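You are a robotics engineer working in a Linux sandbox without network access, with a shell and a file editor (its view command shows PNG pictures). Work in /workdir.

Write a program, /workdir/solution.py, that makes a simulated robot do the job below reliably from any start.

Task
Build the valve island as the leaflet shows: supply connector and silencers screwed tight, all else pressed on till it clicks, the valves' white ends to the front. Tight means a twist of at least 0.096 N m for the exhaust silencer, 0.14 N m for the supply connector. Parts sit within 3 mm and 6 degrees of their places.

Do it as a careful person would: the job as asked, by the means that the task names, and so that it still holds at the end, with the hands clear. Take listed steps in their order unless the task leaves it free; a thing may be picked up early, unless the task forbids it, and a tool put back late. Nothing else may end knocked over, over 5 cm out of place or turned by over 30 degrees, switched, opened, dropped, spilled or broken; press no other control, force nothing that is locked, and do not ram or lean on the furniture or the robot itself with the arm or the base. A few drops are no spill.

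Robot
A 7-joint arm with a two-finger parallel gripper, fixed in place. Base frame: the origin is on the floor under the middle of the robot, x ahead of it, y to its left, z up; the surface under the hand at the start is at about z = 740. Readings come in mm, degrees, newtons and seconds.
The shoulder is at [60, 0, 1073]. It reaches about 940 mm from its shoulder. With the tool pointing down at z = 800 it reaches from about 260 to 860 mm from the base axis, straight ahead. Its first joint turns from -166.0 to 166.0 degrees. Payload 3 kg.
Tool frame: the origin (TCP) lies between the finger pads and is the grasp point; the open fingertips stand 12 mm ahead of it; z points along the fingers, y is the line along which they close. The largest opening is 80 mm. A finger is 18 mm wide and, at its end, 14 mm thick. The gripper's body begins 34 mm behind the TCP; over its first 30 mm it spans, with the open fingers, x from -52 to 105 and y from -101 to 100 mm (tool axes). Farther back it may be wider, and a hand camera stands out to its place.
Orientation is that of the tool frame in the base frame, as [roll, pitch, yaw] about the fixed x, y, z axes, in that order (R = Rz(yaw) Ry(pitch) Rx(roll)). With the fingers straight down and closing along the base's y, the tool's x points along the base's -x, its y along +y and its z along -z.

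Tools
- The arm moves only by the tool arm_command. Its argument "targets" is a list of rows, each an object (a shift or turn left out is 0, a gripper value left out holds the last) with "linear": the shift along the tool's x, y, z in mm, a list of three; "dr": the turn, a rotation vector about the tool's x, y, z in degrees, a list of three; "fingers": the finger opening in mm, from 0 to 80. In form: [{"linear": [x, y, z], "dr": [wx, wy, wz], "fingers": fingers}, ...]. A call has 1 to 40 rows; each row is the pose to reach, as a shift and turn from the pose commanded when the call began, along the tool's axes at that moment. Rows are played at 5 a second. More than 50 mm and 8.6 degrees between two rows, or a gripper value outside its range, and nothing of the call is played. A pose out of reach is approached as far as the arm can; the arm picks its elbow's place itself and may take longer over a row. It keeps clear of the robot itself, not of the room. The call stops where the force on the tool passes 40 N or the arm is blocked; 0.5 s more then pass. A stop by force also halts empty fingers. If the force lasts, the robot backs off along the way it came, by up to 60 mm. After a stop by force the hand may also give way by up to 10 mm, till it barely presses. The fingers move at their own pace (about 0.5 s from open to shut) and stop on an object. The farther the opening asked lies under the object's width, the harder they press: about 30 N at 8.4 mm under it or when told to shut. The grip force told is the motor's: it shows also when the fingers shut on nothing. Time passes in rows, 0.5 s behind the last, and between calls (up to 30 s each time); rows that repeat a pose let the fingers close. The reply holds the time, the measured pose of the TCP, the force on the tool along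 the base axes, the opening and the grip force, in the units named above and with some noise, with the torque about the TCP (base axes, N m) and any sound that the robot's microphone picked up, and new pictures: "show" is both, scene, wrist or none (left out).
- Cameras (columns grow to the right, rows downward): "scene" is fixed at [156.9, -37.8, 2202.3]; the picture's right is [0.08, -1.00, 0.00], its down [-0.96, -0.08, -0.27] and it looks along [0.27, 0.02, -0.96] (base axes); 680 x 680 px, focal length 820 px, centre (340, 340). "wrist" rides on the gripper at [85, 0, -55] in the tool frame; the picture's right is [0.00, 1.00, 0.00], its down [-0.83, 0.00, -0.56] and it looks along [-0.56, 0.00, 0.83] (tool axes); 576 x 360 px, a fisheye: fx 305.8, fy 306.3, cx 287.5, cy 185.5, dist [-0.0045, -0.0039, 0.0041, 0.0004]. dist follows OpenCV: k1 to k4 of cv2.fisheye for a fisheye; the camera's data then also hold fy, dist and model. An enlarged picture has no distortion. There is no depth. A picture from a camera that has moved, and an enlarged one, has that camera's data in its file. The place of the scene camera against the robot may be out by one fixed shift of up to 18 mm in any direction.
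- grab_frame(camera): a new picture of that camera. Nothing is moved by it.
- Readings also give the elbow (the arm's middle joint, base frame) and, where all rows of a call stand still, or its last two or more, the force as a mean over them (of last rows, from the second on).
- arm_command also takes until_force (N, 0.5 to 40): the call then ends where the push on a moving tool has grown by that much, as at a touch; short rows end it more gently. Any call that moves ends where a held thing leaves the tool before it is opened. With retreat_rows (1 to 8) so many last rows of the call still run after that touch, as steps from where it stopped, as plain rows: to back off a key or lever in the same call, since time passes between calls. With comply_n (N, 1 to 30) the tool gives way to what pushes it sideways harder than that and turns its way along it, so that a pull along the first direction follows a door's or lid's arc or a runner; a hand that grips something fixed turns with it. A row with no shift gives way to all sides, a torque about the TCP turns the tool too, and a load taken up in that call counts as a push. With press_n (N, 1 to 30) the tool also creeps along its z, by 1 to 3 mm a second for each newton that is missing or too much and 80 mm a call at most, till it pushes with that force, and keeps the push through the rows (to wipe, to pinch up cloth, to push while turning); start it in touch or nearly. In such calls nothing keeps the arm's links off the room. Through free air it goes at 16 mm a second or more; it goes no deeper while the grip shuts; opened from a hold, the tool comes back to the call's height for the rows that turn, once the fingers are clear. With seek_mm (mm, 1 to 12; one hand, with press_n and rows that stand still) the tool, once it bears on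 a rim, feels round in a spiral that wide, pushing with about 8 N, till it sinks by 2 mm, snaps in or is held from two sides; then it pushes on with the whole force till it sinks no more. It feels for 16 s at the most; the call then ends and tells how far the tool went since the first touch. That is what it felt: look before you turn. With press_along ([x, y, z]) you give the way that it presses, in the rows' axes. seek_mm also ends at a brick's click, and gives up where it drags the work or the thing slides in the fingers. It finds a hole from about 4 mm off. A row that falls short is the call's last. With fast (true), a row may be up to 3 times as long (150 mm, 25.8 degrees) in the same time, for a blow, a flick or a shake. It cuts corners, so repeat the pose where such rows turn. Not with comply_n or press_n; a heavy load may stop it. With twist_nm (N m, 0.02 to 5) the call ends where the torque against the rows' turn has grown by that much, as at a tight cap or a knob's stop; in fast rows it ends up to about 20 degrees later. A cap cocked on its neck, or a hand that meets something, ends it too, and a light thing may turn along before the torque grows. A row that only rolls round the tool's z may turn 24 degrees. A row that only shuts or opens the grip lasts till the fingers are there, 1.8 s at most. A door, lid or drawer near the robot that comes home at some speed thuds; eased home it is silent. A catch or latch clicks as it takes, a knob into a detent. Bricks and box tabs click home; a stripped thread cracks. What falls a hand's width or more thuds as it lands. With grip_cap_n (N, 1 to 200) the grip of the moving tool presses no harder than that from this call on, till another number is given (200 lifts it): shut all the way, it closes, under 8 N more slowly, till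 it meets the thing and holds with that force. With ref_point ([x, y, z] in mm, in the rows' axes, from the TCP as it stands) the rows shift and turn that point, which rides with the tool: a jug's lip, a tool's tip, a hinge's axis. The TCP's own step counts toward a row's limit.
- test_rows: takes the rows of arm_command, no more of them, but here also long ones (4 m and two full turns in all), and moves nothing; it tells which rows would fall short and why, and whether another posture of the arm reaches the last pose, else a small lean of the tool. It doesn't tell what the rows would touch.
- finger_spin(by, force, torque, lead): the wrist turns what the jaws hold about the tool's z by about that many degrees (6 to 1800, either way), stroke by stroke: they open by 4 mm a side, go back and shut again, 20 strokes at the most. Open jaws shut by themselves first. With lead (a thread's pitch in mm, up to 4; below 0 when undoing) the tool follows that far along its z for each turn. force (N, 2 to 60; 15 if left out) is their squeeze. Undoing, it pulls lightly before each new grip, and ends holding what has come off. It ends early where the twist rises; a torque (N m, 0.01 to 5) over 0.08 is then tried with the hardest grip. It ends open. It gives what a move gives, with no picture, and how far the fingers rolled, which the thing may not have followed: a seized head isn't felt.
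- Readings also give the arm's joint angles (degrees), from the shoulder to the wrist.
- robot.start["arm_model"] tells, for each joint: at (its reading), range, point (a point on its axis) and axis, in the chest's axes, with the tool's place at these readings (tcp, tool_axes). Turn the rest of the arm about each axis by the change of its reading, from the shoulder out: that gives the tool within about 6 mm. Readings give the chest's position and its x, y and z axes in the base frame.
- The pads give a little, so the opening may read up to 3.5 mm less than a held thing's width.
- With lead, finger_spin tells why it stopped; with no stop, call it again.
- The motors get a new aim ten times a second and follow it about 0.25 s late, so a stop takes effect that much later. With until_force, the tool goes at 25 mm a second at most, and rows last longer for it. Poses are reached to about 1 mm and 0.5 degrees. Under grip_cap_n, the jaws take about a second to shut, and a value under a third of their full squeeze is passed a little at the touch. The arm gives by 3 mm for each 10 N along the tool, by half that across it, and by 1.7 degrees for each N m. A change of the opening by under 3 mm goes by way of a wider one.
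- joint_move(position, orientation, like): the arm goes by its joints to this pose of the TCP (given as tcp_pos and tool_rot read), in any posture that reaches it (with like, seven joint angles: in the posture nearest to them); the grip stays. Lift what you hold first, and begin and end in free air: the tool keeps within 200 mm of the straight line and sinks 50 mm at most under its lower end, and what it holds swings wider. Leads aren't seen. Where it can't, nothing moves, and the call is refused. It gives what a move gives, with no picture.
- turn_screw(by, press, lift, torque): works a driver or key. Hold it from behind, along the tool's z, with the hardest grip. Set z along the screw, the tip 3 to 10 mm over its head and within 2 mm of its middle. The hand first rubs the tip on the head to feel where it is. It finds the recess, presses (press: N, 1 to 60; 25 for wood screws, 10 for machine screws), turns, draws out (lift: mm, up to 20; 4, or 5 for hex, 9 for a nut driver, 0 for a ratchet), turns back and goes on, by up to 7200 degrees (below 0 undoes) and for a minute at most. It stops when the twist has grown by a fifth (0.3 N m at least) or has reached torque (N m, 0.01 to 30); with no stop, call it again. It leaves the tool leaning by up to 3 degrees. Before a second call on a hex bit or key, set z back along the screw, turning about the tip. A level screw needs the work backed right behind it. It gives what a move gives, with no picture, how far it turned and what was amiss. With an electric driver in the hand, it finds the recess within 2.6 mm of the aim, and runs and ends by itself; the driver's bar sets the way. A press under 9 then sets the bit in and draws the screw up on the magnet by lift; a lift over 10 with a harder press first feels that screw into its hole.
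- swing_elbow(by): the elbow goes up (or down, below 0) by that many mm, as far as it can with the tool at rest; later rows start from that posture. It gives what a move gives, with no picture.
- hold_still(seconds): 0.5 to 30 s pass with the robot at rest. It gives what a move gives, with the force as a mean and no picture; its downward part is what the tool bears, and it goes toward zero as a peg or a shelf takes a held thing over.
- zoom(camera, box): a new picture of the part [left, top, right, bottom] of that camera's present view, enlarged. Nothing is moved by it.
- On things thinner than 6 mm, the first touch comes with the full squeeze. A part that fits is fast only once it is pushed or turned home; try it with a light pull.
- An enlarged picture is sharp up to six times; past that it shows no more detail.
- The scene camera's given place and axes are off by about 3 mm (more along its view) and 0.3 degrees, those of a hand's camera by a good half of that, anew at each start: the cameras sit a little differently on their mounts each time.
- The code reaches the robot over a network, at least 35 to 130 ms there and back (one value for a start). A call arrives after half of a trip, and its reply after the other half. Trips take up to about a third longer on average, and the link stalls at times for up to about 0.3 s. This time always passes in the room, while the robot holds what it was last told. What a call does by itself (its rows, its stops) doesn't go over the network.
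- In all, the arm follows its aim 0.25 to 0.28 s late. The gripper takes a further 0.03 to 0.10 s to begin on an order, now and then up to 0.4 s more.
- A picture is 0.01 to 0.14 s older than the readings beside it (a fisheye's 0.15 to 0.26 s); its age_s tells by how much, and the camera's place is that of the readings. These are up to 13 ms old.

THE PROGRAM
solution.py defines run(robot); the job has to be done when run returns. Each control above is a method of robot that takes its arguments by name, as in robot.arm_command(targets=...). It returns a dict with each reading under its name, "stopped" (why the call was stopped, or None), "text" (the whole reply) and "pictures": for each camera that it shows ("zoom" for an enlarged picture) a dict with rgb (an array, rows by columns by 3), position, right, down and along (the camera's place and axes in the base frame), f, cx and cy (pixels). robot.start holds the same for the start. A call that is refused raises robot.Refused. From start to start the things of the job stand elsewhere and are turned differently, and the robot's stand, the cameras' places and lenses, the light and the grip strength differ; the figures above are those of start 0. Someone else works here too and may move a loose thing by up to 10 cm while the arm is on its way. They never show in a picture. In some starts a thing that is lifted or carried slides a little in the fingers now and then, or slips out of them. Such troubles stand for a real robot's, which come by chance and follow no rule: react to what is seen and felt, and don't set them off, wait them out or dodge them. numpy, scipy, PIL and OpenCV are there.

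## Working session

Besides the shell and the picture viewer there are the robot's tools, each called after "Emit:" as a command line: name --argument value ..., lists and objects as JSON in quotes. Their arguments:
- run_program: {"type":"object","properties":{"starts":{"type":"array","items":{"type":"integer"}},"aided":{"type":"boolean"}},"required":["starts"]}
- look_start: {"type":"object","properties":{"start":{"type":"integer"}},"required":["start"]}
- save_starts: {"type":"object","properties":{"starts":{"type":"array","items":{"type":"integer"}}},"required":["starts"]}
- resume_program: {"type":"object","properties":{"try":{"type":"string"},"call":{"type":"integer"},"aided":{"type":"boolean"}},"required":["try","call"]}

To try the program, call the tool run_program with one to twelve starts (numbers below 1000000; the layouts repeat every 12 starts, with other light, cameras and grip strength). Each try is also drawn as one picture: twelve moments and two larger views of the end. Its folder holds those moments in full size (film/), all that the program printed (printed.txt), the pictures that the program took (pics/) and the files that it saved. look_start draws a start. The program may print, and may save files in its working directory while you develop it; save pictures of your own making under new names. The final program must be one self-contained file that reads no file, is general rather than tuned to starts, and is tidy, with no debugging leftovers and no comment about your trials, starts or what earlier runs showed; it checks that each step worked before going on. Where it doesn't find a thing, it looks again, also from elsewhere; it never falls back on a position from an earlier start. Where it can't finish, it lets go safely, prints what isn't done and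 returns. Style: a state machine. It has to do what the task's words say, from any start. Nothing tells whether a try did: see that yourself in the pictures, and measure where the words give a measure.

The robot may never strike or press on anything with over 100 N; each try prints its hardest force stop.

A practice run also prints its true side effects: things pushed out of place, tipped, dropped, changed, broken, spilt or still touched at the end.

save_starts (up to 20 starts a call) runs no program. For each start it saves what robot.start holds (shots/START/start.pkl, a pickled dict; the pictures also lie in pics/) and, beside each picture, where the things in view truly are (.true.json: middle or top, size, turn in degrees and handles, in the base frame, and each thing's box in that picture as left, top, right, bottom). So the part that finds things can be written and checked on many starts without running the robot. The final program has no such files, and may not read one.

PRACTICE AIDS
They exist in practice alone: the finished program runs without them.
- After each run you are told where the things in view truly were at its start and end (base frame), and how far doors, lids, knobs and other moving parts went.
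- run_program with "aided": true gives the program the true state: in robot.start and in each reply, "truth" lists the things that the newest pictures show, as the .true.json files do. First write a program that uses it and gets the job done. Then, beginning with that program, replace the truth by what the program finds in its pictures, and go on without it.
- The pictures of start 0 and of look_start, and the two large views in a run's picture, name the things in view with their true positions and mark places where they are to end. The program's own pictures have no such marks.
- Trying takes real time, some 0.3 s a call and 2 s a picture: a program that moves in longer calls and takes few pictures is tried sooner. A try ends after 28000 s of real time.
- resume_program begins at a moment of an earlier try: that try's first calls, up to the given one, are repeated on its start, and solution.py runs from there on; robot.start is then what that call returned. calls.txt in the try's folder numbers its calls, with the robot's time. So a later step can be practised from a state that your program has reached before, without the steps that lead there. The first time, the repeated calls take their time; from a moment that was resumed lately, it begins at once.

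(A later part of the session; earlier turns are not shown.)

```bash
cd /workdir; ls; wc -l solution.py dev/src/*.py; cat dev/mk.sh; cat dev/dbg.py
```

```text
dev
pics
runs
shots
solution.py
start0
v
  1869 solution.py
    85 dev/src/10_geo.py
   140 dev/src/20_parts.py
   102 dev/src/30_cam.py
    97 dev/src/35_man.py
   240 dev/src/40_see.py
   206 dev/src/45_room.py
   150 dev/src/50_arm.py
   238 dev/src/60_plan.py
   529 dev/src/80_job.py
  3656 total
cd /workdir; cat dev/src/*.py dev/dbg.py $@ > solution.py; python3 -c "import solution"


# ================= development logging
import pickle, time
_S = dict(shots=[], t=0.0, truth=None, state='', job=None)
_S['hook'] = None
def _f(a, n=1): return np.round(np.asarray(a, float), n).tolist()
def _log(*a): print(f"{_S['t']:6.0f}", *a)
def _true(kind, point):
    c = [t for t in (_S['truth'] or []) if t['name'] == kind.name]
    return min(c, key=lambda t: norm(np.array(t['centre']) - point)) if c else None
def _err(th):
    t = _true(th.kind, th.centre)
    if not t: return ''
    sy = th.kind.symmetry
    dy = (bearing(th.pose[:3, 0]) - t['yaw'] - 90 + sy / 2) % sy - sy / 2 if th.kind.boxy else 0
    return f"err{_f(th.centre - t['centre'])} dyaw {dy:.1f} tilt {th.tilt:.1f}/{t['tilt']}"
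class _Robot:
    def __init__(s, r): s._r = r; s.start = r.start; s.Refused = r.Refused
    def __getattr__(s, n):
        f = getattr(s._r, n)
        def g(**k):
            if _S['hook']: _S['hook'](n, k)
            rep = f(**k)
            if _S.pop('fake', None): rep = dict(rep, stopped='left the tool (test)')
            pass; _S['t'] = rep.get('time_s', _S['t']); j = _S['job']
            if n == 'zoom':
                _S['truth'] = rep.get('truth'); p = dict(rep['pictures']['zoom']); p['rgb'] = cv2.imencode('.png', p['rgb'])[1]
                _S['shots'].append(dict(tag=_S['state'], pic=p, tool=j.arm.pose.copy(), gap=j.arm.gap, truth=rep.get('truth'), t=_S['t'], mount=j.mount,
                    kind=j.step and j.step.kind.name, held=j.held and j.held.pose, thing=j.thing and j.thing.pose, hold=j.plan and j.plan.grip.hold, M=j.room and j.room.manifold, table=j.table_colour))
            elif n == 'test_rows':
                if 'would fall short' in rep: _log('   short:', rep['would fall short'][:90])
            elif any(x.startswith('out of') for x in rep): _log('   FELLSHORT', rep['tcp_pos'], rep['joint angles'], [str(v)[:80] for x, v in rep.items() if x.startswith('out of')])
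            elif rep.get('stopped') or rep.get('heard') or n == 'finger_spin' or 'seek_mm' in k or 'press_n' in k or n == 'joint_move':
                _log('   >', n[:4], {a: b for a, b in k.items() if a not in ('targets', 'press_along')}, '|', (rep.get('stopped') or '')[:110], '|', rep.get('heard', ''), '| p', rep['tcp_pos'], 'F', rep['wrist_force'], 'T', rep['torque'], 'gap', rep['finger_gap'], rep.get('fingers rolled', ''), rep['joint angles'][6] if n == 'finger_spin' else '')
            return rep
        return g
def _wrap(name, after=None, state=True):
    f = getattr(Job, name)
    def g(j, *a, **k):
        if state: _S['state'] = name
        c = time.process_time(); r = f(j, *a, **k)
        extra = after(j, r, *a) if after else ''
        if extra is not None: _log(name, '->', getattr(r, '__name__', r if isinstance(r, bool) else ''), f'({time.process_time() - c:.1f}s #{len(_S["shots"])})', extra)
        return r
    g.__name__ = name
    setattr(Job, name, g)
def _inM(j, p): return _f(moved(inv(j.room.manifold), p))
def _off(j):
    e = inv(j.plan.goal) @ j.arm.pose @ j.held.pose; M = j.room.manifold[:3, :3].T @ j.plan.goal[:3, :3]
    return f"off {_f(M @ e[:3, 3], 2)} rot {_f(M @ rotvec(e))} F {_f(j.arm.force)} gap {j.arm.gap}"
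def _heldtxt(j, th):
    return f"held c{_f(th.centre, 2)} r{_f(rotvec(th.pose @ j.plan.grip.hold))} s{th.score:.2f}"
for _n in ('find_manifold', 'survey', 'search', 'pick', 'carry', 'press', 'screw', 'tighten', 'set_down', 'let_go', 'recover', 'unscrew', 'feel_top', 'drag', 'give_up'): _wrap(_n)
_wrap('read_mark', lambda j, r: f'tilt {j.thing.tilt:.0f} {_err(j.thing)}' if j.thing.tilt > 10 or j.step.tries > 1 else None)
_wrap('inspect', lambda j, r: ''.join('+' if s.done else 'N' for s in j.steps))
_wrap('calibrate', lambda j, r: f"M {_f(j.room.manifold[:3, 3], 2)} {bearing(j.room.manifold[:3, 0]):.2f} mount {_f((inv(MOUNT) @ j.mount)[:3, 3], 2)}")
_wrap('take_stock', lambda j, r: ' '.join(f"{t.kind.name[:4]}{t.score:.2f}" for t in j.room.loose) + f" n={len(j.room.loose)}")
_wrap('next_step', lambda j, r: j.step and f"=== {j.step.kind.name} {j.step.place} try {j.step.tries} J{_f(j.arm.joints, 0)}")
_wrap('confirm', lambda j, r: f"done {j.step.done} {_err(j.step.thing)}")
_wrap('examine', lambda j, r: f"{_inM(j, j.thing.centre)} tilt {j.thing.tilt:.0f} s{j.thing.score:.2f} {_err(j.thing)} loose {len(j.room.loose)}")
def _plan(j, r):
    p = j.plan
    if r.__name__ != 'pick': return ''
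    a, b = j.thing.pose @ p.grip.hold, p.goal @ p.grip.hold
    return f"cost {p.cost:.1f} seated {p.seated} w {p.grip.width} open {p.grip.opening} rel {p.release} at {_f(p.grip.hold[:3, 3])} lean {angle(p.grip.hold[:3, 2], -UP):.0f} roll {roll(a):.0f}/{roll(b):.0f} reach {reach(a):.0f}/{reach(b):.0f}"
_wrap('choose_grip', _plan)
def _slide(j):
    t = _true(j.held.kind, j.in_hand.centre)
    return f"true-in-tool {_f(moved(inv(j.arm.pose), t['centre']))} tilt {t['tilt']}" if t else ''
def _fh(j, r):
    _S['h0'] = r.pose.copy(); h = j.held; j.held = r; t = _slide(j); j.held = h
    return f"{_heldtxt(j, r)} {t} gap {j.arm.gap}"
_wrap('feel_hold', _fh, False)
_wrap('follow_slide', lambda j, r: f"{'same' if np.allclose(j.held.pose, _S['h0']) else 'SLID'} {_heldtxt(j, j.held)} {_slide(j)} ownTilt {j.in_hand.tilt:.0f} gap {j.arm.gap}", False)
for _n in ('line_up', 'sink', 'feel_in'): _wrap(_n, lambda j, r, *a: _off(j), False)
def run(robot):
    t0 = time.time(); j = Job(_Robot(robot)); _S['job'] = j
    try: j.run()
    finally:
        pickle.dump(_S['shots'] if max(s.tries for s in j.steps) > 4 else [], open('shots.pkl', 'wb'))
        print('\n' * 3 + ' ' * 2400); print('real', round(time.time() - t0), 'sim', round(_S['t']), 'done', sum(s.done for s in j.steps), 'clicks', j.arm.clicks, 'tries', [s.tries for s in j.steps])
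```

```bash
cd /workdir; cat dev/src/50_arm.py dev/src/80_job.py
```

```text
# ---------------------------------------------------------------- the arm

SHOULDER = np.array([60.0, 0.0, 1073.0])
UPPER_ARM, FOREARM, REACH = 326.6, 392.8, 708.0
ROLL_MIDDLE, ROLL_SPAN = 45.0, 150.0     # headings that the last joint allows, against the arm's bearing


def roll(tool):
    """The tool's heading against the arm's bearing, in the last joint's range."""
    return wrap(split(tool)[1] - bearing(tool[:3, 3] - SHOULDER), ROLL_MIDDLE)


def wrist(tool):
    """Where the wrist stands from the shoulder, along the tool and across it."""
    flange = tool[:3, 3] - 207 * tool[:3, 2] - SHOULDER
    along = flange @ tool[:3, 2]
    return along, norm(flange - along * tool[:3, 2]) - 88


def reach(tool):
    return math.hypot(*wrist(tool))


def wrist_bend(tool):
    """The sixth joint's angle, roughly."""
    span = reach(tool)
    forearm = np.clip((span ** 2 + FOREARM ** 2 - UPPER_ARM ** 2) / (2 * span * FOREARM), -1, 1)
    return bearing(wrist(tool)) - math.degrees(math.acos(forearm)) - 12.1


def drawn_in(tool, by):
    """The same attitude, nearer to the robot."""
    return shift(*-by * unit((tool[:3, 3] - SHOULDER) * [1, 1, 0])) @ tool


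def hand(tool, opening):
    """The fingers, the gripper's body, the camera and the wrist as boxes."""
    boxes = []
    for side in (-1, 1):
        knuckle = tool @ shift(0, side * (opening / 2 + 14.3), -4)
        boxes += [Box(knuckle, (-9, 9), (0, -side * 14.3), (0, 16)),
                  Box(knuckle @ turn(x=side * 30), (-11, 11), (0, -side * 13), (-30, 0))]
    return boxes + [Box(tool, *spans) for spans in (
        ((-23, 23), (-103, 103), (-100, -34)), ((-54, 110), (-22, 22), (-100, -48)),
        ((-33, 33), (-103, 103), (-100, -64)), ((-55, 55), (-55, 55), (-270, -100)))]


def between(start, end, step=45.0, twist=8.0):
    """Poses along the straight line, rolling the way round that the last joint allows."""
    (slant0, heading0), (slant1, _) = split(start), split(end)
    spin = roll(end) - roll(start) + wrap(bearing(end[:3, 3] - SHOULDER) - bearing(start[:3, 3] - SHOULDER))
    if norm(rotvec(inv(start) @ end)) < 25:
        spin = wrap(spin)
    way = end[:3, 3] - start[:3, 3]
    count = max(1, math.ceil(max(norm(way) / step, math.hypot(spin, norm(slant1 - slant0)) * 1.05 / twist)))
    if norm(slant1 - slant0) > 5:
        count = max(count, math.ceil((abs(spin) + norm(slant1 - slant0)) / twist))
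    return [shift(*start[:3, 3] + way * t) @ turn(*slant0 + (slant1 - slant0) * t) @ turn(z=heading0 + spin * t) @ DOWN
            for t in np.arange(1, count + 1) / count]


class Arm:
    """Keeps the latest readings and turns poses in the base frame into rows."""

    def __init__(self, robot):
        self.robot = robot
        self.heard = ''
        self.clicks = 0         # how many parts were heard to snap in, less those heard to pop out
        self.pops = []          # where the tool was at each pop
        self.note(robot.start)

    def note(self, reply):
        self.pose = shift(*reply['tcp_pos'])
        self.pose[:3, :3] = Rotation.from_euler('xyz', reply['tool_rot'], degrees=True).as_matrix()
        self.gap = reply['finger_gap']
        self.force = np.array(reply.get('mean force', reply['wrist_force']), float)
        self.joints, self.time = reply['joint angles'], reply['time_s']
        self.stopped = reply['stopped'] or ''.join(name for name in reply if name.startswith('out of reach'))
        return self.listen(reply)

    def listen(self, reply):
        sounds = str(reply.get('heard', ''))
        self.heard += sounds
        self.clicks += sounds.count('snap') - sounds.count('pop')
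        if 'pop' in sounds:
            self.pops.append(self.point)
        return reply

    @property
    def point(self):
        return self.pose[:3, 3].copy()

    def rows(self, poses, fingers=None):
        """The rows for these poses, with one opening for all, one for each or none."""
        steps = [inv(self.pose) @ pose for pose in poses]
        rows = [dict(linear=step[:3, 3].tolist(), dr=rotvec(step).tolist()) for step in steps]
        if fingers is not None:
            for row, opening in zip(rows, np.broadcast_to(fingers, len(rows))):
                row['fingers'] = float(np.clip(opening, 0, 80))
        return rows

    def reaches(self, stops):
        """Whether the arm can go through these poses, one after the other."""
        poses = [self.pose]
        for stop in stops:
            poses += between(poses[-1], stop, 300, 30)
        return 'would fall short' not in self.listen(self.robot.test_rows(targets=self.rows(poses[1:41])))

    def play(self, poses, fingers=None, **options):
        """Runs through the poses; False if the arm was stopped on the way or fell short."""
        for _ in range(2 + len(poses) // 10):
            count = 1
            while count < min(len(poses), 40) and norm(rotvec(inv(self.pose) @ poses[count])) < 165:
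                count += 1
            self.note(self.robot.arm_command(targets=self.rows(poses[:count], fingers), **options))
            if self.stopped or count == len(poses):
                return not self.stopped
            poses = between(self.pose, poses[count]) + poses[count + 1:]
        return False

    def move(self, pose, step=45.0, fingers=None, **options):
        return self.play(between(self.pose, pose, step) + [pose], fingers, **options)

    def grip(self, opening, rows=2):
        self.play([self.pose] * rows, opening)

    def spin(self, by, calls, force, torque, lead):
        """Turns what is between the jaws till something stops it; True if that was the torque asked for."""
        for _ in range(calls):
            self.note(self.robot.finger_spin(by=by, force=force, torque=torque, lead=lead))
            if self.stopped:
                break
        return 'torque' in self.stopped

    def unwind(self):
        """Rolls the tool back where spinning has left it beyond the headings that moves are planned in."""
        if abs(roll(self.pose) + self.joints[6]) > 180:
            self.play([self.pose @ turn(z=-math.copysign(back, self.joints[6])) for back in range(8, 81, 8)])

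    @property
    def twisted(self):
        """Whether the elbow has wandered far from its place over the line to the hand."""
        return max(abs(self.joints[0] - bearing(self.point - SHOULDER)), abs(self.joints[2])) > 65

    def untwist(self):
        angles = Rotation.from_matrix(self.pose[:3, :3]).as_euler('xyz', degrees=True)
        like = [bearing(self.point - SHOULDER), 0, 0, 120, 0, 60, -roll(self.pose)]
        self.note(self.robot.joint_move(position=self.point.tolist(), orientation=angles.tolist(), like=like))



# ---------------------------------------------------------------- the job

THREAD = 1.5    # the ports' pitch


@dataclass(eq=False)
class Step:
    kind: Kind
    place: str
    foot: tuple             # where the part's foot ends, in the manifold's frame
    done: bool = False
    tries: int = 0
    thing: Thing = None     # the part that was put there


def leaflet_steps():
    steps = [Step(CONNECTOR, 'the supply port', (0, 122, -10)),
             Step(SILENCER, 'the rear exhaust port', (30, -122, -9)),
             Step(SILENCER, 'the front exhaust port', (-28, -122, -9))]
    for kind, stations, x, z in ((COVER, [3], 0, 0), (SINGLE, [2, 4], 0, 0), (DOUBLE, [1, 5], 0, 0),
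                                 (COIL, [1, 2, 4, 5], 40, 0), (FITTING, [1, 2, 4, 5], -41, -10)):
        steps += [Step(kind, f'station {n}', (x, STATIONS[n - 1], z)) for n in stations]
    return steps


class Job:
    """The state machine. Each state is a method that returns the next one."""
    TRIES = 20          # picks and searches that one step may take
    PATIENCE = 4500     # seconds that the whole job may take

    def __init__(self, robot):
        self.robot, self.arm = robot, Arm(robot)
        self.steps = leaflet_steps()
        self.mount, self.table_colour, self.room = MOUNT, None, None
        self.survey_views, self.close_views, self.surveys = [], [], 0
        self.step = self.thing = self.plan = self.held = None
        self.missed = []    # the tool's poses in the picks that failed
        self.pushed = []    # the steps that were pressed again, each with the number of pops heard till then
        self.balks = 0      # how often the held part could not be brought where it should go
        self.inspections = 0

    def run(self):
        state, faults, deadline = self.find_manifold, 0, self.arm.time + self.PATIENCE
        while state and faults < 12:
            if faults > 9 or self.arm.time > deadline:
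                state = self.give_up
            try:
                state = state()
            except Exception as fault:
                print(f'The state {state.__name__} failed: {fault!r}')
                faults += 1
                state = self.recover if self.steps[0].tries else self.find_manifold
        missing = [f'{step.kind.name} on {step.place}' for step in self.steps if not step.done]
        missing += ['a part that came loose has not clicked again'] * (self.arm.clicks < len(self.pressed))
        print('Not done: ' + ', '.join(missing) if missing else 'The valve island is built.')

    # -- looking and moving

    def look(self, point=None, radius=1000.0):
        """An enlarged picture of what lies round the point, or the widest one."""
        point = moved(self.arm.pose @ MOUNT, 200 * UP) if point is None else point
        reply = self.arm.listen(self.robot.zoom(camera='wrist', box=zoom_box(self.arm.pose, point, radius)))
        view = View(reply['pictures']['zoom'], self.arm.pose, self.arm.gap, self.mount)
        return view if self.table_colour is None else view.develop(self.table_colour)

    def travel(self, pose, opening=None):
        """Goes to a pose by a clear way; False if the arm was stopped."""
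        self.arm.unwind()
        poses = [self.arm.pose]
        for stop in route(self.room, self.arm.pose, pose, max(self.arm.gap, opening or 0), self.held):
            if norm(stop - poses[-1]) > 0.01:
                poses += between(poses[-1], stop, 30 if self.held else 45)
        return self.arm.play(poses[1:] + [pose], opening)

    def overlook(self, point, heading, slope, distance):
        """A wide picture from high up."""
        pose = aimed(point, heading, slope, distance)
        while reach(pose) > REACH - 10 or clearance(hand(pose, 80), self.room.obstacles()) < 25 and reach(pose) > 400:
            pose = drawn_in(pose, 10)
        self.travel(pose, 80)
        return self.look()

    def lower(self, pose, heights, force):
        """Comes down toward a pose in steps, each making good the last one's miss; False at a touch."""
        return all(self.arm.move(shift(*way_out(pose) * height) @ pose, 5, until_force=force) for height in heights)

    def rise(self, by, **options):
        return self.arm.move(shift(*way_out(self.arm.pose) * by) @ self.arm.pose, 12, **options)

    def release(self):
        """Takes the load off, opens the fingers and draws them off the part.

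        They cannot open by less than 3 mm; where a neighbour leaves no room for that, the tool steps aside as they do."""
        arm, plan = self.arm, self.plan
        if arm.force[2] > 2:
            self.rise(0.2 * arm.force[2])
        opening, around = max(plan.release, plan.grip.width + 3.3), self.room.obstacles(arm.point)
        poses = [arm.pose @ shift(y=side * (opening - plan.release) / 2) for side in (-1, 1)]
        pose = max(poses, key=lambda pose: clearance(hand(pose, opening), around))
        arm.play([pose] * 4, [0] + [opening] * 3)
        self.held = None
        self.rise(35)

    @property
    def seat(self):
        return self.room.manifold @ shift(*self.step.foot)

    @property
    def pressed(self):
        return [step for step in self.steps if step.thing and not step.kind.twist]

    @property
    def gripping(self):
        return -4.5 < self.arm.gap - self.plan.grip.width < 5 + self.plan.grip.skew

    @property
    def in_hand(self):
        return Thing(self.held.kind, self.arm.pose @ self.held.pose)

    @property
    def short(self):
        """How far the held part still stands over its goal."""
        return self.in_hand.pose[2, 3] - self.plan.goal[2, 3]

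    # -- getting to know the table

    def find_manifold(self):
        scene, table = self.robot.start['pictures']['scene'], 740.0
        middle = scene['position'] + scene['along'] * (table - scene['position'][2]) / scene['along'][2]
        for side, out in itertools.product((0, 20, -20, 40, -40, 60, -60), (440, 330)):
            heading = bearing(middle - SHOULDER) + side
            self.arm.move(tool_at(moved(shift(*SHOULDER) @ turn(z=heading), [out, 0, -40]), heading, 10), fingers=80)
            manifold = spot_manifold(self.look(), table + DECK)
            if manifold is not None:
                self.room = Room(manifold)
                return self.survey
        print('The manifold was not found.')
        return None

    def survey(self):
        """Wide pictures of the whole table, each time from other places."""
        manifold, variant = self.room.manifold, self.surveys % 3
        across = np.array([-390, -130, 130, 390] if variant == 0 else [-480, -240, 0, 240, 480])
        rows = [((-130, 19, 330), (110, 29, 360)), ((-230, 12, 330), (50, 14, 330)), ((-170, 22, 360), (170, 26, 380))][variant]
        heading = bearing(manifold[:3, 0]) + (0, 35, -35)[variant]
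        self.survey_views = [self.overlook(moved(manifold, [x, y * way, -20]), heading, slope, distance)
                             for (x, slope, distance), way in zip(rows, (1, -1)) for y in across]
        self.surveys += 1
        if self.table_colour is not None:
            return self.take_stock
        self.table_colour = np.median([view.rgb[100:300].reshape(-1, 3) for view in self.survey_views[:4]], (0, 1))
        self.room.find_leaflet([view.develop(self.table_colour) for view in self.survey_views])
        return self.calibrate

    def calibrate(self):
        """Measures the manifold's pose and the camera's mount: by sight from all sides, the height by a light touch."""
        manifold, views = self.room.manifold, []
        for side, heading, slope in ((-70, 0, 14), (0, 75, 34), (70, 0, 14), (0, 0, 49), (0, -75, 34)):
            pose = aimed(moved(manifold, [0, side, 0]), bearing(manifold[:3, 0]) + heading, slope, 200)
            if clearance(hand(pose, 80), self.room.obstacles()) > 15:
                self.travel(pose, 80)
                views.append(self.look(manifold[:3, 3], 95))
        views += [view for view in self.survey_views if view.sees(manifold[:3, 3])]
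        self.mount, manifold, miss = calibrate(views, manifold)
        if miss > 0.7:
            self.table_colour = None
            return self.find_manifold if self.surveys < 3 else None
        touch = tool_at(moved(manifold, [-5, 97, 12]), bearing(manifold[:3, 0]))
        self.travel(shift(z=25) @ touch, 0)
< truncated lines 322-356 >
...manifold[:3, 3] - SHOULDER)
            if self.travel(tool_at(moved(shift(*SHOULDER) @ turn(z=heading), [420, 0, -60]), heading)):
                arm.untwist()
        self.step = self.suspect()
        if self.step:
            self.pushed.append((self.step, len(arm.pops)))
            return self.feel_top
        self.step = next((step for step in self.steps if not step.done and step.tries < self.TRIES), None)
        if not self.step:
            return self.inspect
        self.step.tries += 1
        if self.step.thing:
            return self.feel_top
        things = [thing for thing in room.loose if thing.kind is self.step.kind]
        if not things:
            self.step.tries += 2
            return self.survey
        self.thing = min(things, key=lambda thing: norm(thing.centre - self.seat[:3, 3])
                         + (-1000 if room.on_manifold(thing) else 400 * thing.failures))
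        return self.examine

    def again(self):
        """Another try at the same part, if the step has one left."""
        self.step.tries += 1
        return self.examine if self.step.tries < self.TRIES else self.next_step

    def examine(self):
        """Looks at the part closely from two sides, and at what stands round it."""
        room, old = self.room, self.thing
        self.close_views = []
        for pose in viewpoints(room, old):
            self.travel(pose, 80)
            self.close_views.append(self.look(old.centre, 65))
        room.loose.remove(old)
        if not self.close_views:
            return self.next_step
        fits = []
        for radius in (22, 48):
            if not fits or fits[0].score < PLAIN:
                thing = locate(self.close_views, old.kind, old.centre, room.ground(old.centre), radius)
                if room.credible(thing, room.fitted) and min(likeness([view], thing) for view in self.close_views) > 0.25:
                    fits.append(thing)
        if not fits:
            return self.search
        self.thing = max(fits, key=lambda thing: thing.score)
        self.thing.failures = old.failures
        room.update(self.close_views, self.thing)
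        return self.read_mark if self.thing.kind.mark else self.choose_grip

    def read_mark(self):
        """Tells which way up the part is. One that may have fallen over is looked at from its sides too."""
        thing, views = self.thing, list(self.close_views)
        for twin in thing.twins if self.step.tries > 1 or thing.tilt > 35 else ():
            contrasts = [mark_contrast(views, other) for other in thing.twins]
            if contrasts.count(None) > 1 and max(contrast or 0 for contrast in contrasts) < MARKED \
                    and mark_contrast(views, twin) is None:
                self.room.loose.remove(thing)
                pose = facing(self.room, twin)
                self.room.loose.append(thing)
                if pose is not None and self.travel(pose, 80):
                    views.append(self.look(thing.centre, 65))
        thing.pose = right_way_up(views, thing).pose
        return self.choose_grip

    def search(self):
        """Looks round the place where a part was lost, then from other sides, then over the whole table."""
        room, kind = self.room, self.step.kind
        point = self.thing.centre * [1, 1, 0] + UP * room.table
        wanted = sum(step.kind is kind and not step.thing for step in self.steps)
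        for sides, slope, distance in (((-40, 40), 20, 300), ((0, 100), 6, 260)):
            views = [self.overlook(point, bearing(point - SHOULDER) + side, slope, distance) for side in sides]
            room.update(views, lost=kind)
            if sum(thing.kind is kind for thing in room.loose) >= wanted:
                return self.next_step
        self.step.tries += 2
        return self.survey

    def choose_grip(self):
        for self.plan in plans(self.room, self.thing, self.seat, self.missed):
            tools = self.thing.pose @ self.plan.grip.hold, self.plan.goal @ self.plan.grip.hold
            if self.arm.reaches([shift(z=rise) @ tool for tool in tools for rise in (40, 0, 40)]):
                return self.pick
        self.thing.failures += 1
        return self.drag if self.thing.failures > 1 else self.next_step

    def drag(self):
        """Draws a part that cannot be gripped where it lies out into the open."""
        arm, stroke = self.arm, drag_stroke(self.room, self.thing)
        if stroke and self.travel(shift(z=35) @ stroke[0], 0):
            start, way = stroke
            if self.lower(start, (16, 6), 3):
                arm.move(shift(z=-6) @ start, 1.2, until_force=3)
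            if arm.stopped:
                touch = arm.pose
                arm.play([shift(*way * share - 2 * UP) @ touch for share in np.linspace(0, 1, 15)], until_force=16)
                self.thing.pose = shift(*(arm.pose - touch)[:2, 3] * (1 if self.thing.kind.boxy else 0.7)) @ self.thing.pose
            self.rise(35)
        return self.next_step

    def pick(self):
        arm, room, thing, plan = self.arm, self.room, self.thing, self.plan
        thing.failures += 1
        tool = thing.pose @ plan.grip.hold
        if not self.travel(shift(*way_out(tool) * 40) @ tool, plan.grip.opening):
            self.missed.append(tool)
            return self.recover
        view = self.look(thing.centre, 42)
        if likeness([view], thing) < 0.3:
            return self.again
        slack = [1, 1, 0.3, 0.3, 0.3, 2 if thing.kind.boxy else 0.01]
        thing.pose, _ = fit_edges(self.close_views + [view] * 2, thing.kind, thing.pose, slack, (1.5, 0.8))
        tool = thing.pose @ plan.grip.hold
        if self.lower(tool, (16, 7, 0), 7) and norm(arm.point - tool[:3, 3]) < 2.5:
            arm.grip(0, 3)
            if self.gripping:
                self.held, self.balks = self.feel_hold(), 0
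                room.loose.remove(thing)
                return self.carry if self.rise(14, until_force=15) else self.let_go
            arm.grip(plan.grip.opening, 3)
        self.missed.append(tool)
        return self.recover

    def feel_hold(self):
        """The part's pose in the fingers, which have centred and squared it, made exact by a picture."""
        tool, kind = self.arm.pose, self.thing.kind
        held = inv(tool) @ self.thing.pose
        centre = moved(held, kind.centre) * [1, 0, 1]
        if self.plan.grip.skew:
            return Thing(kind, held)
        held = shift(*centre) @ swing(held[:3, :3] @ self.plan.grip.hold[:3, 1], [0, 1, 0]) @ placed(held, 0) @ shift(*-kind.centre)
        view = self.look(moved(tool, centre), 36)
        pose, _ = fit_edges([view], kind, tool @ held, [0.5, 0.1, 0.05, 0.2, 0.3, 0.2], (1.5, 0.8, 0.6), pad_frame(tool))
        return Thing(kind, inv(tool) @ pose)

    def follow_slide(self):
        """Follows a part that has slid in the fingers; False if it is gone."""
        if not self.gripping:
            return False
        slide, _ = slide_of(self.look(self.in_hand.centre, 40), self.in_hand)
        if slide >= 2:
            self.held.pose = inv(self.arm.pose) @ shift(*-slide * way_out(self.arm.pose)) @ self.in_hand.pose
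        return True

    def carry(self):
        above = shift(z=55 if self.plan.seated else 30) @ self.plan.goal @ inv(self.held.pose)
        if not self.travel(above) or not self.gripping:
            return self.recover
        if not self.plan.seated:
            return self.set_down
        return self.screw if self.held.kind.twist else self.press

    def line_up(self):
        """Brings the part down to just over its seat; False if it is lost or twice touched something on the way."""
        heights = self.held.kind.entry - self.step.foot[2] + np.array([20, 12, 6, 2])
        clicks = self.arm.clicks
        for _ in range(2):
            if not self.follow_slide():
                return False
            if self.lower(self.plan.goal @ inv(self.held.pose), heights, 6) or self.arm.clicks > clicks:
                return self.gripping
            self.rise(30, until_force=15)
        return False

    def sink(self, depth, force):
        """Goes straight down till the part stands this far over its goal or the push has grown to the force."""
        self.arm.move(shift(z=depth) @ self.plan.goal @ inv(self.held.pose), 1.2, until_force=force)

    def feel_in(self, force):
        self.arm.play([self.arm.pose] * 2, press_n=force, seek_mm=3, press_along=(-self.arm.pose[2, :3]).tolist())

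    def press(self):
        arm, clicks = self.arm, self.arm.clicks
        if not self.line_up():
            return self.recover
        if arm.clicks <= clicks:
            arm.heard = ''
            self.sink(-4, 12)
            if 'snap' not in arm.heard and self.gripping:
                self.feel_in(18)
            if 'snap' not in arm.heard:
                return self.recover
        self.release()
        return self.confirm

    def screw(self):
        arm, kind = self.arm, self.held.kind
        if not self.line_up():
            return self.recover
        self.sink(1, 5)
        if self.short > 7.5:
            self.feel_in(8)
        if self.short > 7.5 or not self.gripping:
            return self.recover
        arm.spin(360, 7, force=15, torque=kind.twist, lead=THREAD)
        self.held = None
        return self.tighten

    def tighten(self):
        """Takes the part low, by its hexagon, and gives it the last turn with the hardest grip."""
        arm, opening = self.arm, self.plan.grip.width + 16
        tight = 'torque' in arm.stopped
        arm.grip(opening)
        if arm.move(placed(arm.pose, moved(self.seat, [0, 0, 23])), 5, until_force=7):
            tight |= arm.spin(180, 1, force=60, torque=1.25 * self.step.kind.twist, lead=THREAD)
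            arm.grip(opening)
        self.rise(45)
        return self.confirm if tight else self.unscrew

    def unscrew(self):
        """Takes a part out again that did not go home."""
        arm, kind, opening = self.arm, self.step.kind, 40
        tool = tool_at(moved(self.seat, [0, 0, kind.grip]), bearing(self.seat[:3, 3] - SHOULDER) + ROLL_MIDDLE)
        if self.travel(shift(z=40) @ tool, opening) and self.lower(tool, (12, 2), 7):
            arm.spin(-900, 3, force=60, torque=3 * kind.twist, lead=-THREAD)
            arm.move(shift(z=-15) @ arm.pose, 1.2, until_force=3)
            arm.grip(opening)
        self.rise(45)
        self.thing = Thing(kind, shift(z=6) @ self.seat)
        return self.search

    def set_down(self):
        if self.lower(self.plan.goal @ inv(self.held.pose), (14, 6), 4):
            self.sink(-20, 3)
        self.thing = self.in_hand
        self.release()
        self.room.loose.append(self.thing)
        return self.again

    # -- after a mishap

    def recover(self):
        """Backs off. A part that is still held goes to a free spot; one that is lost is looked for."""
        if not self.held:
            self.rise(40)
            return self.next_step
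        self.balks += 1
        if not self.gripping or self.balks > 3 or not self.rise(30, until_force=15):
            return self.let_go
        grip = replace(self.plan.grip, cost=0, hold=inv(self.held.pose))
        for rests in ([turn()], ON_A_SIDE):
            for plan in cheapest(relays(self.room, self.in_hand, [grip], rests), 10):
                if self.arm.reaches([shift(z=rise) @ plan.goal @ grip.hold for rise in (40, 0)]):
                    self.plan = plan
                    return self.carry
        return self.let_go

    def let_go(self):
        """Opens the fingers where they are, but not before what they hold rests on something."""
        arm = self.arm
        if self.gripping and arm.force[2] < 2:
            arm.move(shift(z=self.room.table - 8 - self.in_hand.lowest) @ arm.pose, 3, until_force=4)
        self.thing, self.held = self.in_hand, None
        arm.grip(self.plan.grip.width + 6, 3)
        self.rise(40)
        return self.search

    # -- checking

    def seen_seated(self, views, step):
        """Whether the pictures show the step's part in its place."""
        seat = self.room.manifold @ shift(*step.foot)
        starts = [seat @ turn(z=spin) for spin in ((0, 20, 40) if step.kind.twist else (0,))]
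        slack = [1, 1, 1, 1, 1, 8 if step.kind.twist else 1]
        pose, support = max((fit_edges(views, step.kind, start, slack, (2.5, 1.5, 0.8)) for start in starts),
                            key=lambda fit: fit[1])
        score = 0.6 * likeness(views, Thing(step.kind, pose)) + 0.6 * support
        return norm(pose[:3, 3] - seat[:3, 3]) < 2.2 and score > 0.35

    def confirm(self):
        step = self.step
        step.thing = Thing(step.kind, self.seat)
        self.room.fitted.append(step.thing)
        self.arm.grip(60)
        step.done = self.seen_seated([self.look(step.thing.centre, 42)], step)
        return self.next_step

    def feel_top(self):
        """Where there is doubt of a part, presses on it with the shut fingers, which also tells its height."""
        arm, step = self.arm, self.step
        tools = [tool_at(moved(self.seat, [0, 0, step.kind.height + 12]), bearing(self.seat[:3, 0]) + heading)
                 for heading in (0, 90)]
        around = self.room.obstacles(step.thing.centre, step.thing)
        tool = max(tools, key=lambda tool: clearance(hand(shift(z=-2) @ tool, 0), around))
        self.travel(shift(z=30) @ tool, 0)
        push = 3 if step.kind.twist else 12
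        touched = not self.lower(tool, (14, 5), 4) or not arm.move(shift(z=-8) @ tool, 1.2, until_force=push)
        if touched and not step.kind.twist and arm.point[2] < tool[2, 3] + 4:
            arm.play([arm.pose] * 6, press_n=14)
        over = arm.point[2] - tool[2, 3]
        self.rise(35)
        step.done = abs(over) < 2.2
        if step.done:
            return self.next_step
        self.room.fitted.remove(step.thing)
        self.thing, step.thing = step.thing, None
        return self.unscrew if touched and step.kind.twist else self.search

    def inspect(self):
        """Looks along the whole island; a part that is not seen in its place is felt."""
        manifold, views = self.room.manifold, []
        heading = bearing(manifold[:3, 0])
        self.inspections += 1
        if self.inspections == 1:
            for side in (120, 50, -50, -120):
                point = moved(manifold, [0, side, 15])
                self.travel(aimed(point, heading, 14, 210), 80)
                views.append(self.look(point, 110))
            for step in self.steps:
                if step.done:
                    nearest = sorted(views, key=lambda view: norm(view.eye - step.thing.centre))[:2]
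                    step.done = self.seen_seated(nearest, step)
            return self.next_step
        self.overlook(manifold[:3, 3], heading, 25, 330)
        return None

    def give_up(self):
        if self.held:
            self.let_go()
        self.rise(60)
        return None


def run(robot):
    Job(robot).run()
```

Emit:
run_program --starts '[112,113,114,115,116,117,118,119,120,121,122,123]'

```text
start 112: the program ran to its end; ended at 1157 s after 549 calls; force stops 0; side effects: none; picture: runs/029_start112/film.png
truly, at the start (base frame, mm): double valve middle [569.0, 340.0, 764.0], turned -90.0 degrees; single valve middle [569.0, 382.0, 761.0], turned 90.0 degrees; blanking cover middle [498.0, 209.0, 749.0], turned 27.0 degrees; single valve middle [562.0, 208.0, 763.0], turned -16.0 degrees; double valve middle [562.0, 274.0, 764.0], turned 73.0 degrees; solenoid coil middle [377.0, 33.0, 757.0], turned -55.0 degrees; hose fitting middle [675.0, -232.0, 755.0], turned -179.0 degrees; solenoid coil middle [432.0, 307.0, 757.0], turned 60.0 degrees; hose fitting middle [675.0, -98.0, 755.0], turned -179.0 degrees; solenoid coil middle [756.0, 159.0, 757.0], turned 131.0 degrees; hose fitting middle [453.0, 14.0, 755.0], turned -56.0 degrees; solenoid coil middle [695.0, 358.0, 757.0], turned -105.0 degrees; hose fitting middle [386.0, -174.0, 755.0], turned -88.0 degrees; exhaust silencer middle [613.0, -238.0, 771.0], turned -90.0 degrees; exhaust silencer middle [613.0, -298.0, 771.0], turned -90.0 degrees; supply connector middle [735.0, -399.0, 760.0], turned -43.0 degrees
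truly, at the end (base frame, mm): double valve middle [586.0, -78.0, 789.0], turned -90.0 degrees; single valve middle [586.0, -44.0, 786.0], turned -90.0 degrees; blanking cover middle [586.0, -10.0, 779.0], turned -90.0 degrees; single valve middle [586.0, 24.0, 786.0], turned -90.0 degrees; double valve middle [586.0, 58.0, 789.0], turned -90.0 degrees; solenoid coil middle [626.0, 24.0, 787.0], turned -90.0 degrees; hose fitting middle [545.0, -78.0, 776.0], turned -178.0 degrees; solenoid coil middle [626.0, -44.0, 787.0], turned 90.0 degrees; hose fitting middle [545.0, 24.0, 776.0], turned -178.0 degrees; solenoid coil middle [626.0, 58.0, 787.0], turned 90.0 degrees; hose fitting middle [545.0, 58.0, 776.0], turned -75.0 degrees; solenoid coil middle [626.0, -78.0, 787.0], turned -90.0 degrees; hose fitting middle [545.0, -44.0, 776.0], turned -74.0 degrees; exhaust silencer middle [616.0, -132.0, 784.0], turned -91.0 degrees; exhaust silencer middle [558.0, -132.0, 784.0], turned 126.0 degrees; supply connector middle [586.0, 112.0, 780.0], turned -5.0 degrees
lt.



                                                                                                                                                                                                                                                                                                                                                                                                                                                                                                                                                                                                                                                                                                                                                                                                                                                                                                                                                                                                                                                                                                                                                                                                                                                                                                                                                         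                                                                                                                                                                                                                                                                                                                                                                                                                                                                                                                                                                                                                                                                                                                                                                                                                                                                                                                                                                                                                                                                                                                                       
real 1668 sim 1157 done 16 clicks 13 tries [1, 1, 1, 1, 1, 2, 1, 1, 3, 1, 1, 1, 1, 1, 1, 1]

start 113: the program ran to its end; ended at 1098 s after 516 calls; force stops 0; side effects: none; picture: runs/029_start113/film.png
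truly, at the start (base frame, mm): double valve middle [569.0, 290.0, 764.0], turned -90.0 degrees; single valve middle [571.0, 391.0, 756.0], turned 77.0 degrees; blanking cover middle [750.0, 244.0, 749.0], turned -137.0 degrees; single valve middle [569.0, 206.0, 761.0], turned -90.0 degrees; double valve middle [586.0, 251.0, 764.0], turned -108.0 degrees; solenoid coil middle [465.0, 256.0, 757.0], turned -120.0 degrees; hose fitting middle [526.0, -500.0, 755.0], turned 176.0 degrees; solenoid coil middle [482.0, -12.0, 757.0], turned 3.0 degrees; hose fitting middle [456.0, -85.0, 755.0], turned 166.0 degrees; solenoid coil middle [697.0, 88.0, 757.0], turned -90.0 degrees; hose fitting middle [771.0, -306.0, 755.0], turned -150.0 degrees; solenoid coil middle [599.0, 157.0, 762.0], turned -90.0 degrees; hose fitting middle [704.0, -384.0, 755.0], turned 33.0 degrees; exhaust silencer middle [617.0, -297.0, 771.0], turned -94.0 degrees; exhaust silencer middle [612.0, -357.0, 771.0], turned -94.0 degrees; supply connector middle [608.0, -417.0, 768.0], turned -94.0 degrees
truly, at the end (base frame, mm): double valve middle [586.0, -128.0, 789.0], turned -90.0 degrees; single valve middle [586.0, -94.0, 786.0], turned -90.0 degrees; blanking cover middle [586.0, -60.0, 779.0], turned -90.0 degrees; single valve middle [586.0, -26.0, 786.0], turned -90.0 degrees; double valve middle [586.0, 8.0, 789.0], turned -91.0 degrees; solenoid coil middle [626.0, -128.0, 787.0], turned -90.0 degrees; hose fitting middle [545.0, -128.0, 776.0], turned -152.0 degrees; solenoid coil middle [626.0, -26.0, 787.0], turned -90.0 degrees; hose fitting middle [545.0, 8.0, 776.0], turned 154.0 degrees; solenoid coil middle [626.0, 8.0, 787.0], turned -90.0 degrees; hose fitting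 middle [545.0, -26.0, 776.0], turned -149.0 degrees; solenoid coil middle [626.0, -94.0, 787.0], turned -90.0 degrees; hose fitting middle [545.0, -94.0, 776.0], turned 51.0 degrees; exhaust silencer middle [616.0, -182.0, 784.0], turned -85.0 degrees; exhaust silencer middle [558.0, -182.0, 784.0], turned -76.0 degrees; supply connector middle [586.0, 62.0, 780.0], turned 60.0 degrees
lt.



                                                                                                                                                                                                                                                                                                                                                                                                                                                                                                                                                                                                                                                                                                                                                                                                                                                                                                                                                                                                                                                                                                                                                                                                                                                                                                                                                                                                                                                                                                                                                                                                                                                                                                                                                                                                                                                                                                                                                                                                                                                                                   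                                                                                                                                                                                                                                                                                                                                                                                                             
real 1608 sim 1098 done 16 clicks 13 tries [4, 1, 1, 1, 1, 1, 1, 1, 1, 1, 1, 1, 1, 1, 1, 1]

start 114: the program ran to its end; ended at 1270 s after 647 calls; force stops 0; side effects: none; picture: runs/029_start114/film.png
truly, at the start (base frame, mm): double valve middle [197.0, 678.0, 764.0], turned -45.0 degrees; single valve middle [116.0, 784.0, 756.0], turned 26.0 degrees; blanking cover middle [104.0, 516.0, 749.0], turned -146.0 degrees; single valve middle [256.0, 619.0, 761.0], turned -45.0 degrees; double valve middle [227.0, 649.0, 764.0], turned 135.0 degrees; solenoid coil middle [323.0, 442.0, 757.0], turned 149.0 degrees; hose fitting middle [664.0, 454.0, 755.0], turned 17.0 degrees; solenoid coil middle [543.0, 557.0, 757.0], turned -69.0 degrees; hose fitting middle [372.0, 380.0, 755.0], turned 149.0 degrees; solenoid coil middle [255.0, 489.0, 757.0], turned 45.0 degrees; hose fitting middle [531.0, 51.0, 755.0], turned -66.0 degrees; solenoid coil middle [502.0, 615.0, 757.0], turned 86.0 degrees; hose fitting middle [506.0, 299.0, 755.0], turned -174.0 degrees; exhaust silencer middle [641.0, 318.0, 771.0], turned -42.0 degrees; exhaust silencer middle [685.0, 277.0, 771.0], turned -42.0 degrees; supply connector middle [791.0, 109.0, 760.0], turned 33.0 degrees
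truly, at the end (base frame, mm): double valve middle [505.0, 395.0, 789.0], turned -45.0 degrees; single valve middle [481.0, 419.0, 786.0], turned -45.0 degrees; blanking cover middle [457.0, 443.0, 779.0], turned -45.0 degrees; single valve middle [433.0, 467.0, 786.0], turned -45.0 degrees; double valve middle [409.0, 491.0, 789.0], turned -45.0 degrees; solenoid coil middle [509.0, 447.0, 787.0], turned 135.0 degrees; hose fitting middle [452.0, 390.0, 776.0], turned 3.0 degrees; solenoid coil middle [437.0, 519.0, 787.0], turned -45.0 degrees; hose fitting middle [380.0, 462.0, 776.0], turned 122.0 degrees; solenoid coil middle [533.0, 423.0, 787.0], turned -45.0 degrees; hose fitting middle [476.0, 366.0, 776.0], turned -52.0 degrees; solenoid coil middle [461.0, 495.0, 787.0], turned 135.0 degrees; hose fitting middle [404.0, 438.0, 776.0], turned -173.0 degrees; exhaust silencer middle [564.0, 378.0, 784.0], turned -40.0 degrees; exhaust silencer middle [523.0, 337.0, 784.0], turned -42.0 degrees; supply connector middle [370.0, 529.0, 780.0], turned 39.0 degrees
lt.



                                                                                                                                                                                                                                                                                                                                                                                                                                                                                                                                                                                                                                                                                                                                                                                                                                                                                                                                                                                                                                                                                                                                                                                                                                                                                                                                                      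                                                                                                                                                                                                                                                                                                                                                                                                                                                                                                                                                                                                                                                                                                                                                                                                                                                                                                                                                                                                                                                                                                                                          
real 1862 sim 1270 done 16 clicks 13 tries [7, 1, 1, 1, 1, 1, 2, 1, 1, 2, 1, 1, 1, 1, 1, 1]

start 115: the program ran to its end; ended at 1382 s after 697 calls; force stops 0; side effects: none; picture: runs/029_start115/film.png
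truly, at the start (base frame, mm): double valve middle [237.0, 685.0, 764.0], turned -48.0 degrees; single valve middle [209.0, 717.0, 761.0], turned 132.0 degrees; blanking cover middle [334.0, 673.0, 754.0], turned -162.0 degrees; single valve middle [402.0, 400.0, 756.0], turned -31.0 degrees; double valve middle [266.0, 654.0, 764.0], turned 132.0 degrees; solenoid coil middle [330.0, 827.0, 757.0], turned 69.0 degrees; hose fitting middle [825.0, 78.0, 755.0], turned 19.0 degrees; solenoid coil middle [171.0, 489.0, 757.0], turned -134.0 degrees; hose fitting middle [437.0, 440.0, 755.0], turned 51.0 degrees; solenoid coil middle [482.0, 642.0, 757.0], turned 107.0 degrees; hose fitting middle [790.0, 258.0, 755.0], turned -174.0 degrees; solenoid coil middle [242.0, 488.0, 757.0], turned 150.0 degrees; hose fitting middle [683.0, 448.0, 755.0], turned 163.0 degrees; exhaust silencer middle [658.0, 262.0, 771.0], turned -47.0 degrees; exhaust silencer middle [699.0, 218.0, 771.0], turned -47.0 degrees; supply connector middle [787.0, 55.0, 752.0], turned -176.0 degrees
truly, at the end (base frame, mm): double valve middle [576.0, 395.0, 789.0], turned -45.0 degrees; single valve middle [552.0, 419.0, 786.0], turned -45.0 degrees; blanking cover middle [528.0, 443.0, 779.0], turned -45.0 degrees; single valve middle [503.0, 467.0, 786.0], turned -45.0 degrees; double valve middle [479.0, 491.0, 789.0], turned -45.0 degrees; solenoid coil middle [378.0, 831.0, 749.0], turned -89.0 degrees; hose fitting middle [547.0, 366.0, 776.0], turned 33.0 degrees; solenoid coil middle [580.0, 447.0, 787.0], turned 135.0 degrees; hose fitting middle [450.0, 462.0, 776.0], turned 53.0 degrees; solenoid coil middle [508.0, 519.0, 787.0], turned 135.0 degrees; hose fitting middle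 [523.0, 390.0, 776.0], turned -171.0 degrees; solenoid coil middle [532.0, 495.0, 787.0], turned 135.0 degrees; hose fitting middle [474.0, 438.0, 776.0], turned 147.0 degrees; exhaust silencer middle [635.0, 378.0, 784.0], turned -45.0 degrees; exhaust silencer middle [594.0, 337.0, 784.0], turned -46.0 degrees; supply connector middle [441.0, 529.0, 780.0], turned -24.0 degrees
 5



                                                                                                                                                                                                                                                                                                                                                                                                                                                                                                                                                                                                                                                                                                                                                                                                                                                                                                                                                                                                                                                                                                                                                                                                                                                                                                                                                                                                                                                                                                                                                                                                                                                                                                                                                                                                                                                                                                                                                                                                                                                                                          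                                                                                                                                                                                                                                                                                                                                                                                                      
real 2016 sim 1382 done 15 clicks 12 tries [5, 1, 1, 1, 1, 1, 1, 1, 1, 4, 1, 20, 1, 1, 1, 1]

start 116: the program ran to its end; ended at 1113 s after 513 calls; force stops 0; side effects: none; picture: runs/029_start116/film.png
truly, at the start (base frame, mm): double valve middle [196.0, 545.0, 764.0], turned -77.0 degrees; single valve middle [194.0, 592.0, 763.0], turned -10.0 degrees; blanking cover middle [628.0, 441.0, 749.0], turned -175.0 degrees; single valve middle [231.0, 438.0, 761.0], turned 41.0 degrees; double valve middle [205.0, 504.0, 764.0], turned 103.0 degrees; solenoid coil middle [63.0, 577.0, 757.0], turned 105.0 degrees; hose fitting middle [672.0, 106.0, 755.0], turned -119.0 degrees; solenoid coil middle [167.0, 678.0, 757.0], turned -170.0 degrees; hose fitting middle [719.0, 104.0, 755.0], turned -80.0 degrees; solenoid coil middle [529.0, 562.0, 757.0], turned -120.0 degrees; hose fitting middle [461.0, 128.0, 755.0], turned 45.0 degrees; solenoid coil middle [395.0, 330.0, 757.0], turned 28.0 degrees; hose fitting middle [565.0, 203.0, 755.0], turned 6.0 degrees; exhaust silencer middle [717.0, 324.0, 771.0], turned -44.0 degrees; exhaust silencer middle [760.0, 283.0, 771.0], turned -44.0 degrees; supply connector middle [803.0, 241.0, 768.0], turned -44.0 degrees
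truly, at the end (base frame, mm): double valve middle [540.0, 359.0, 789.0], turned -45.0 degrees; single valve middle [516.0, 383.0, 786.0], turned -45.0 degrees; blanking cover middle [492.0, 407.0, 779.0], turned -45.0 degrees; single valve middle [468.0, 431.0, 786.0], turned -45.0 degrees; double valve middle [444.0, 455.0, 789.0], turned -45.0 degrees; solenoid coil middle [569.0, 387.0, 787.0], turned -45.0 degrees; hose fitting middle [487.0, 354.0, 776.0], turned -106.0 degrees; solenoid coil middle [544.0, 412.0, 787.0], turned 135.0 degrees; hose fitting middle [511.0, 330.0, 776.0], turned -69.0 degrees; solenoid coil middle [472.0, 484.0, 787.0], turned 135.0 degrees; hose fitting middle [439.0, 402.0, 776.0], turned 46.0 degrees; solenoid coil middle [496.0, 460.0, 787.0], turned -45.0 degrees; hose fitting middle [415.0, 426.0, 776.0], turned 6.0 degrees; exhaust silencer middle [600.0, 342.0, 784.0], turned -40.0 degrees; exhaust silencer middle [559.0, 301.0, 784.0], turned -40.0 degrees; supply connector middle [406.0, 494.0, 780.0], turned 44.0 degrees
lt.



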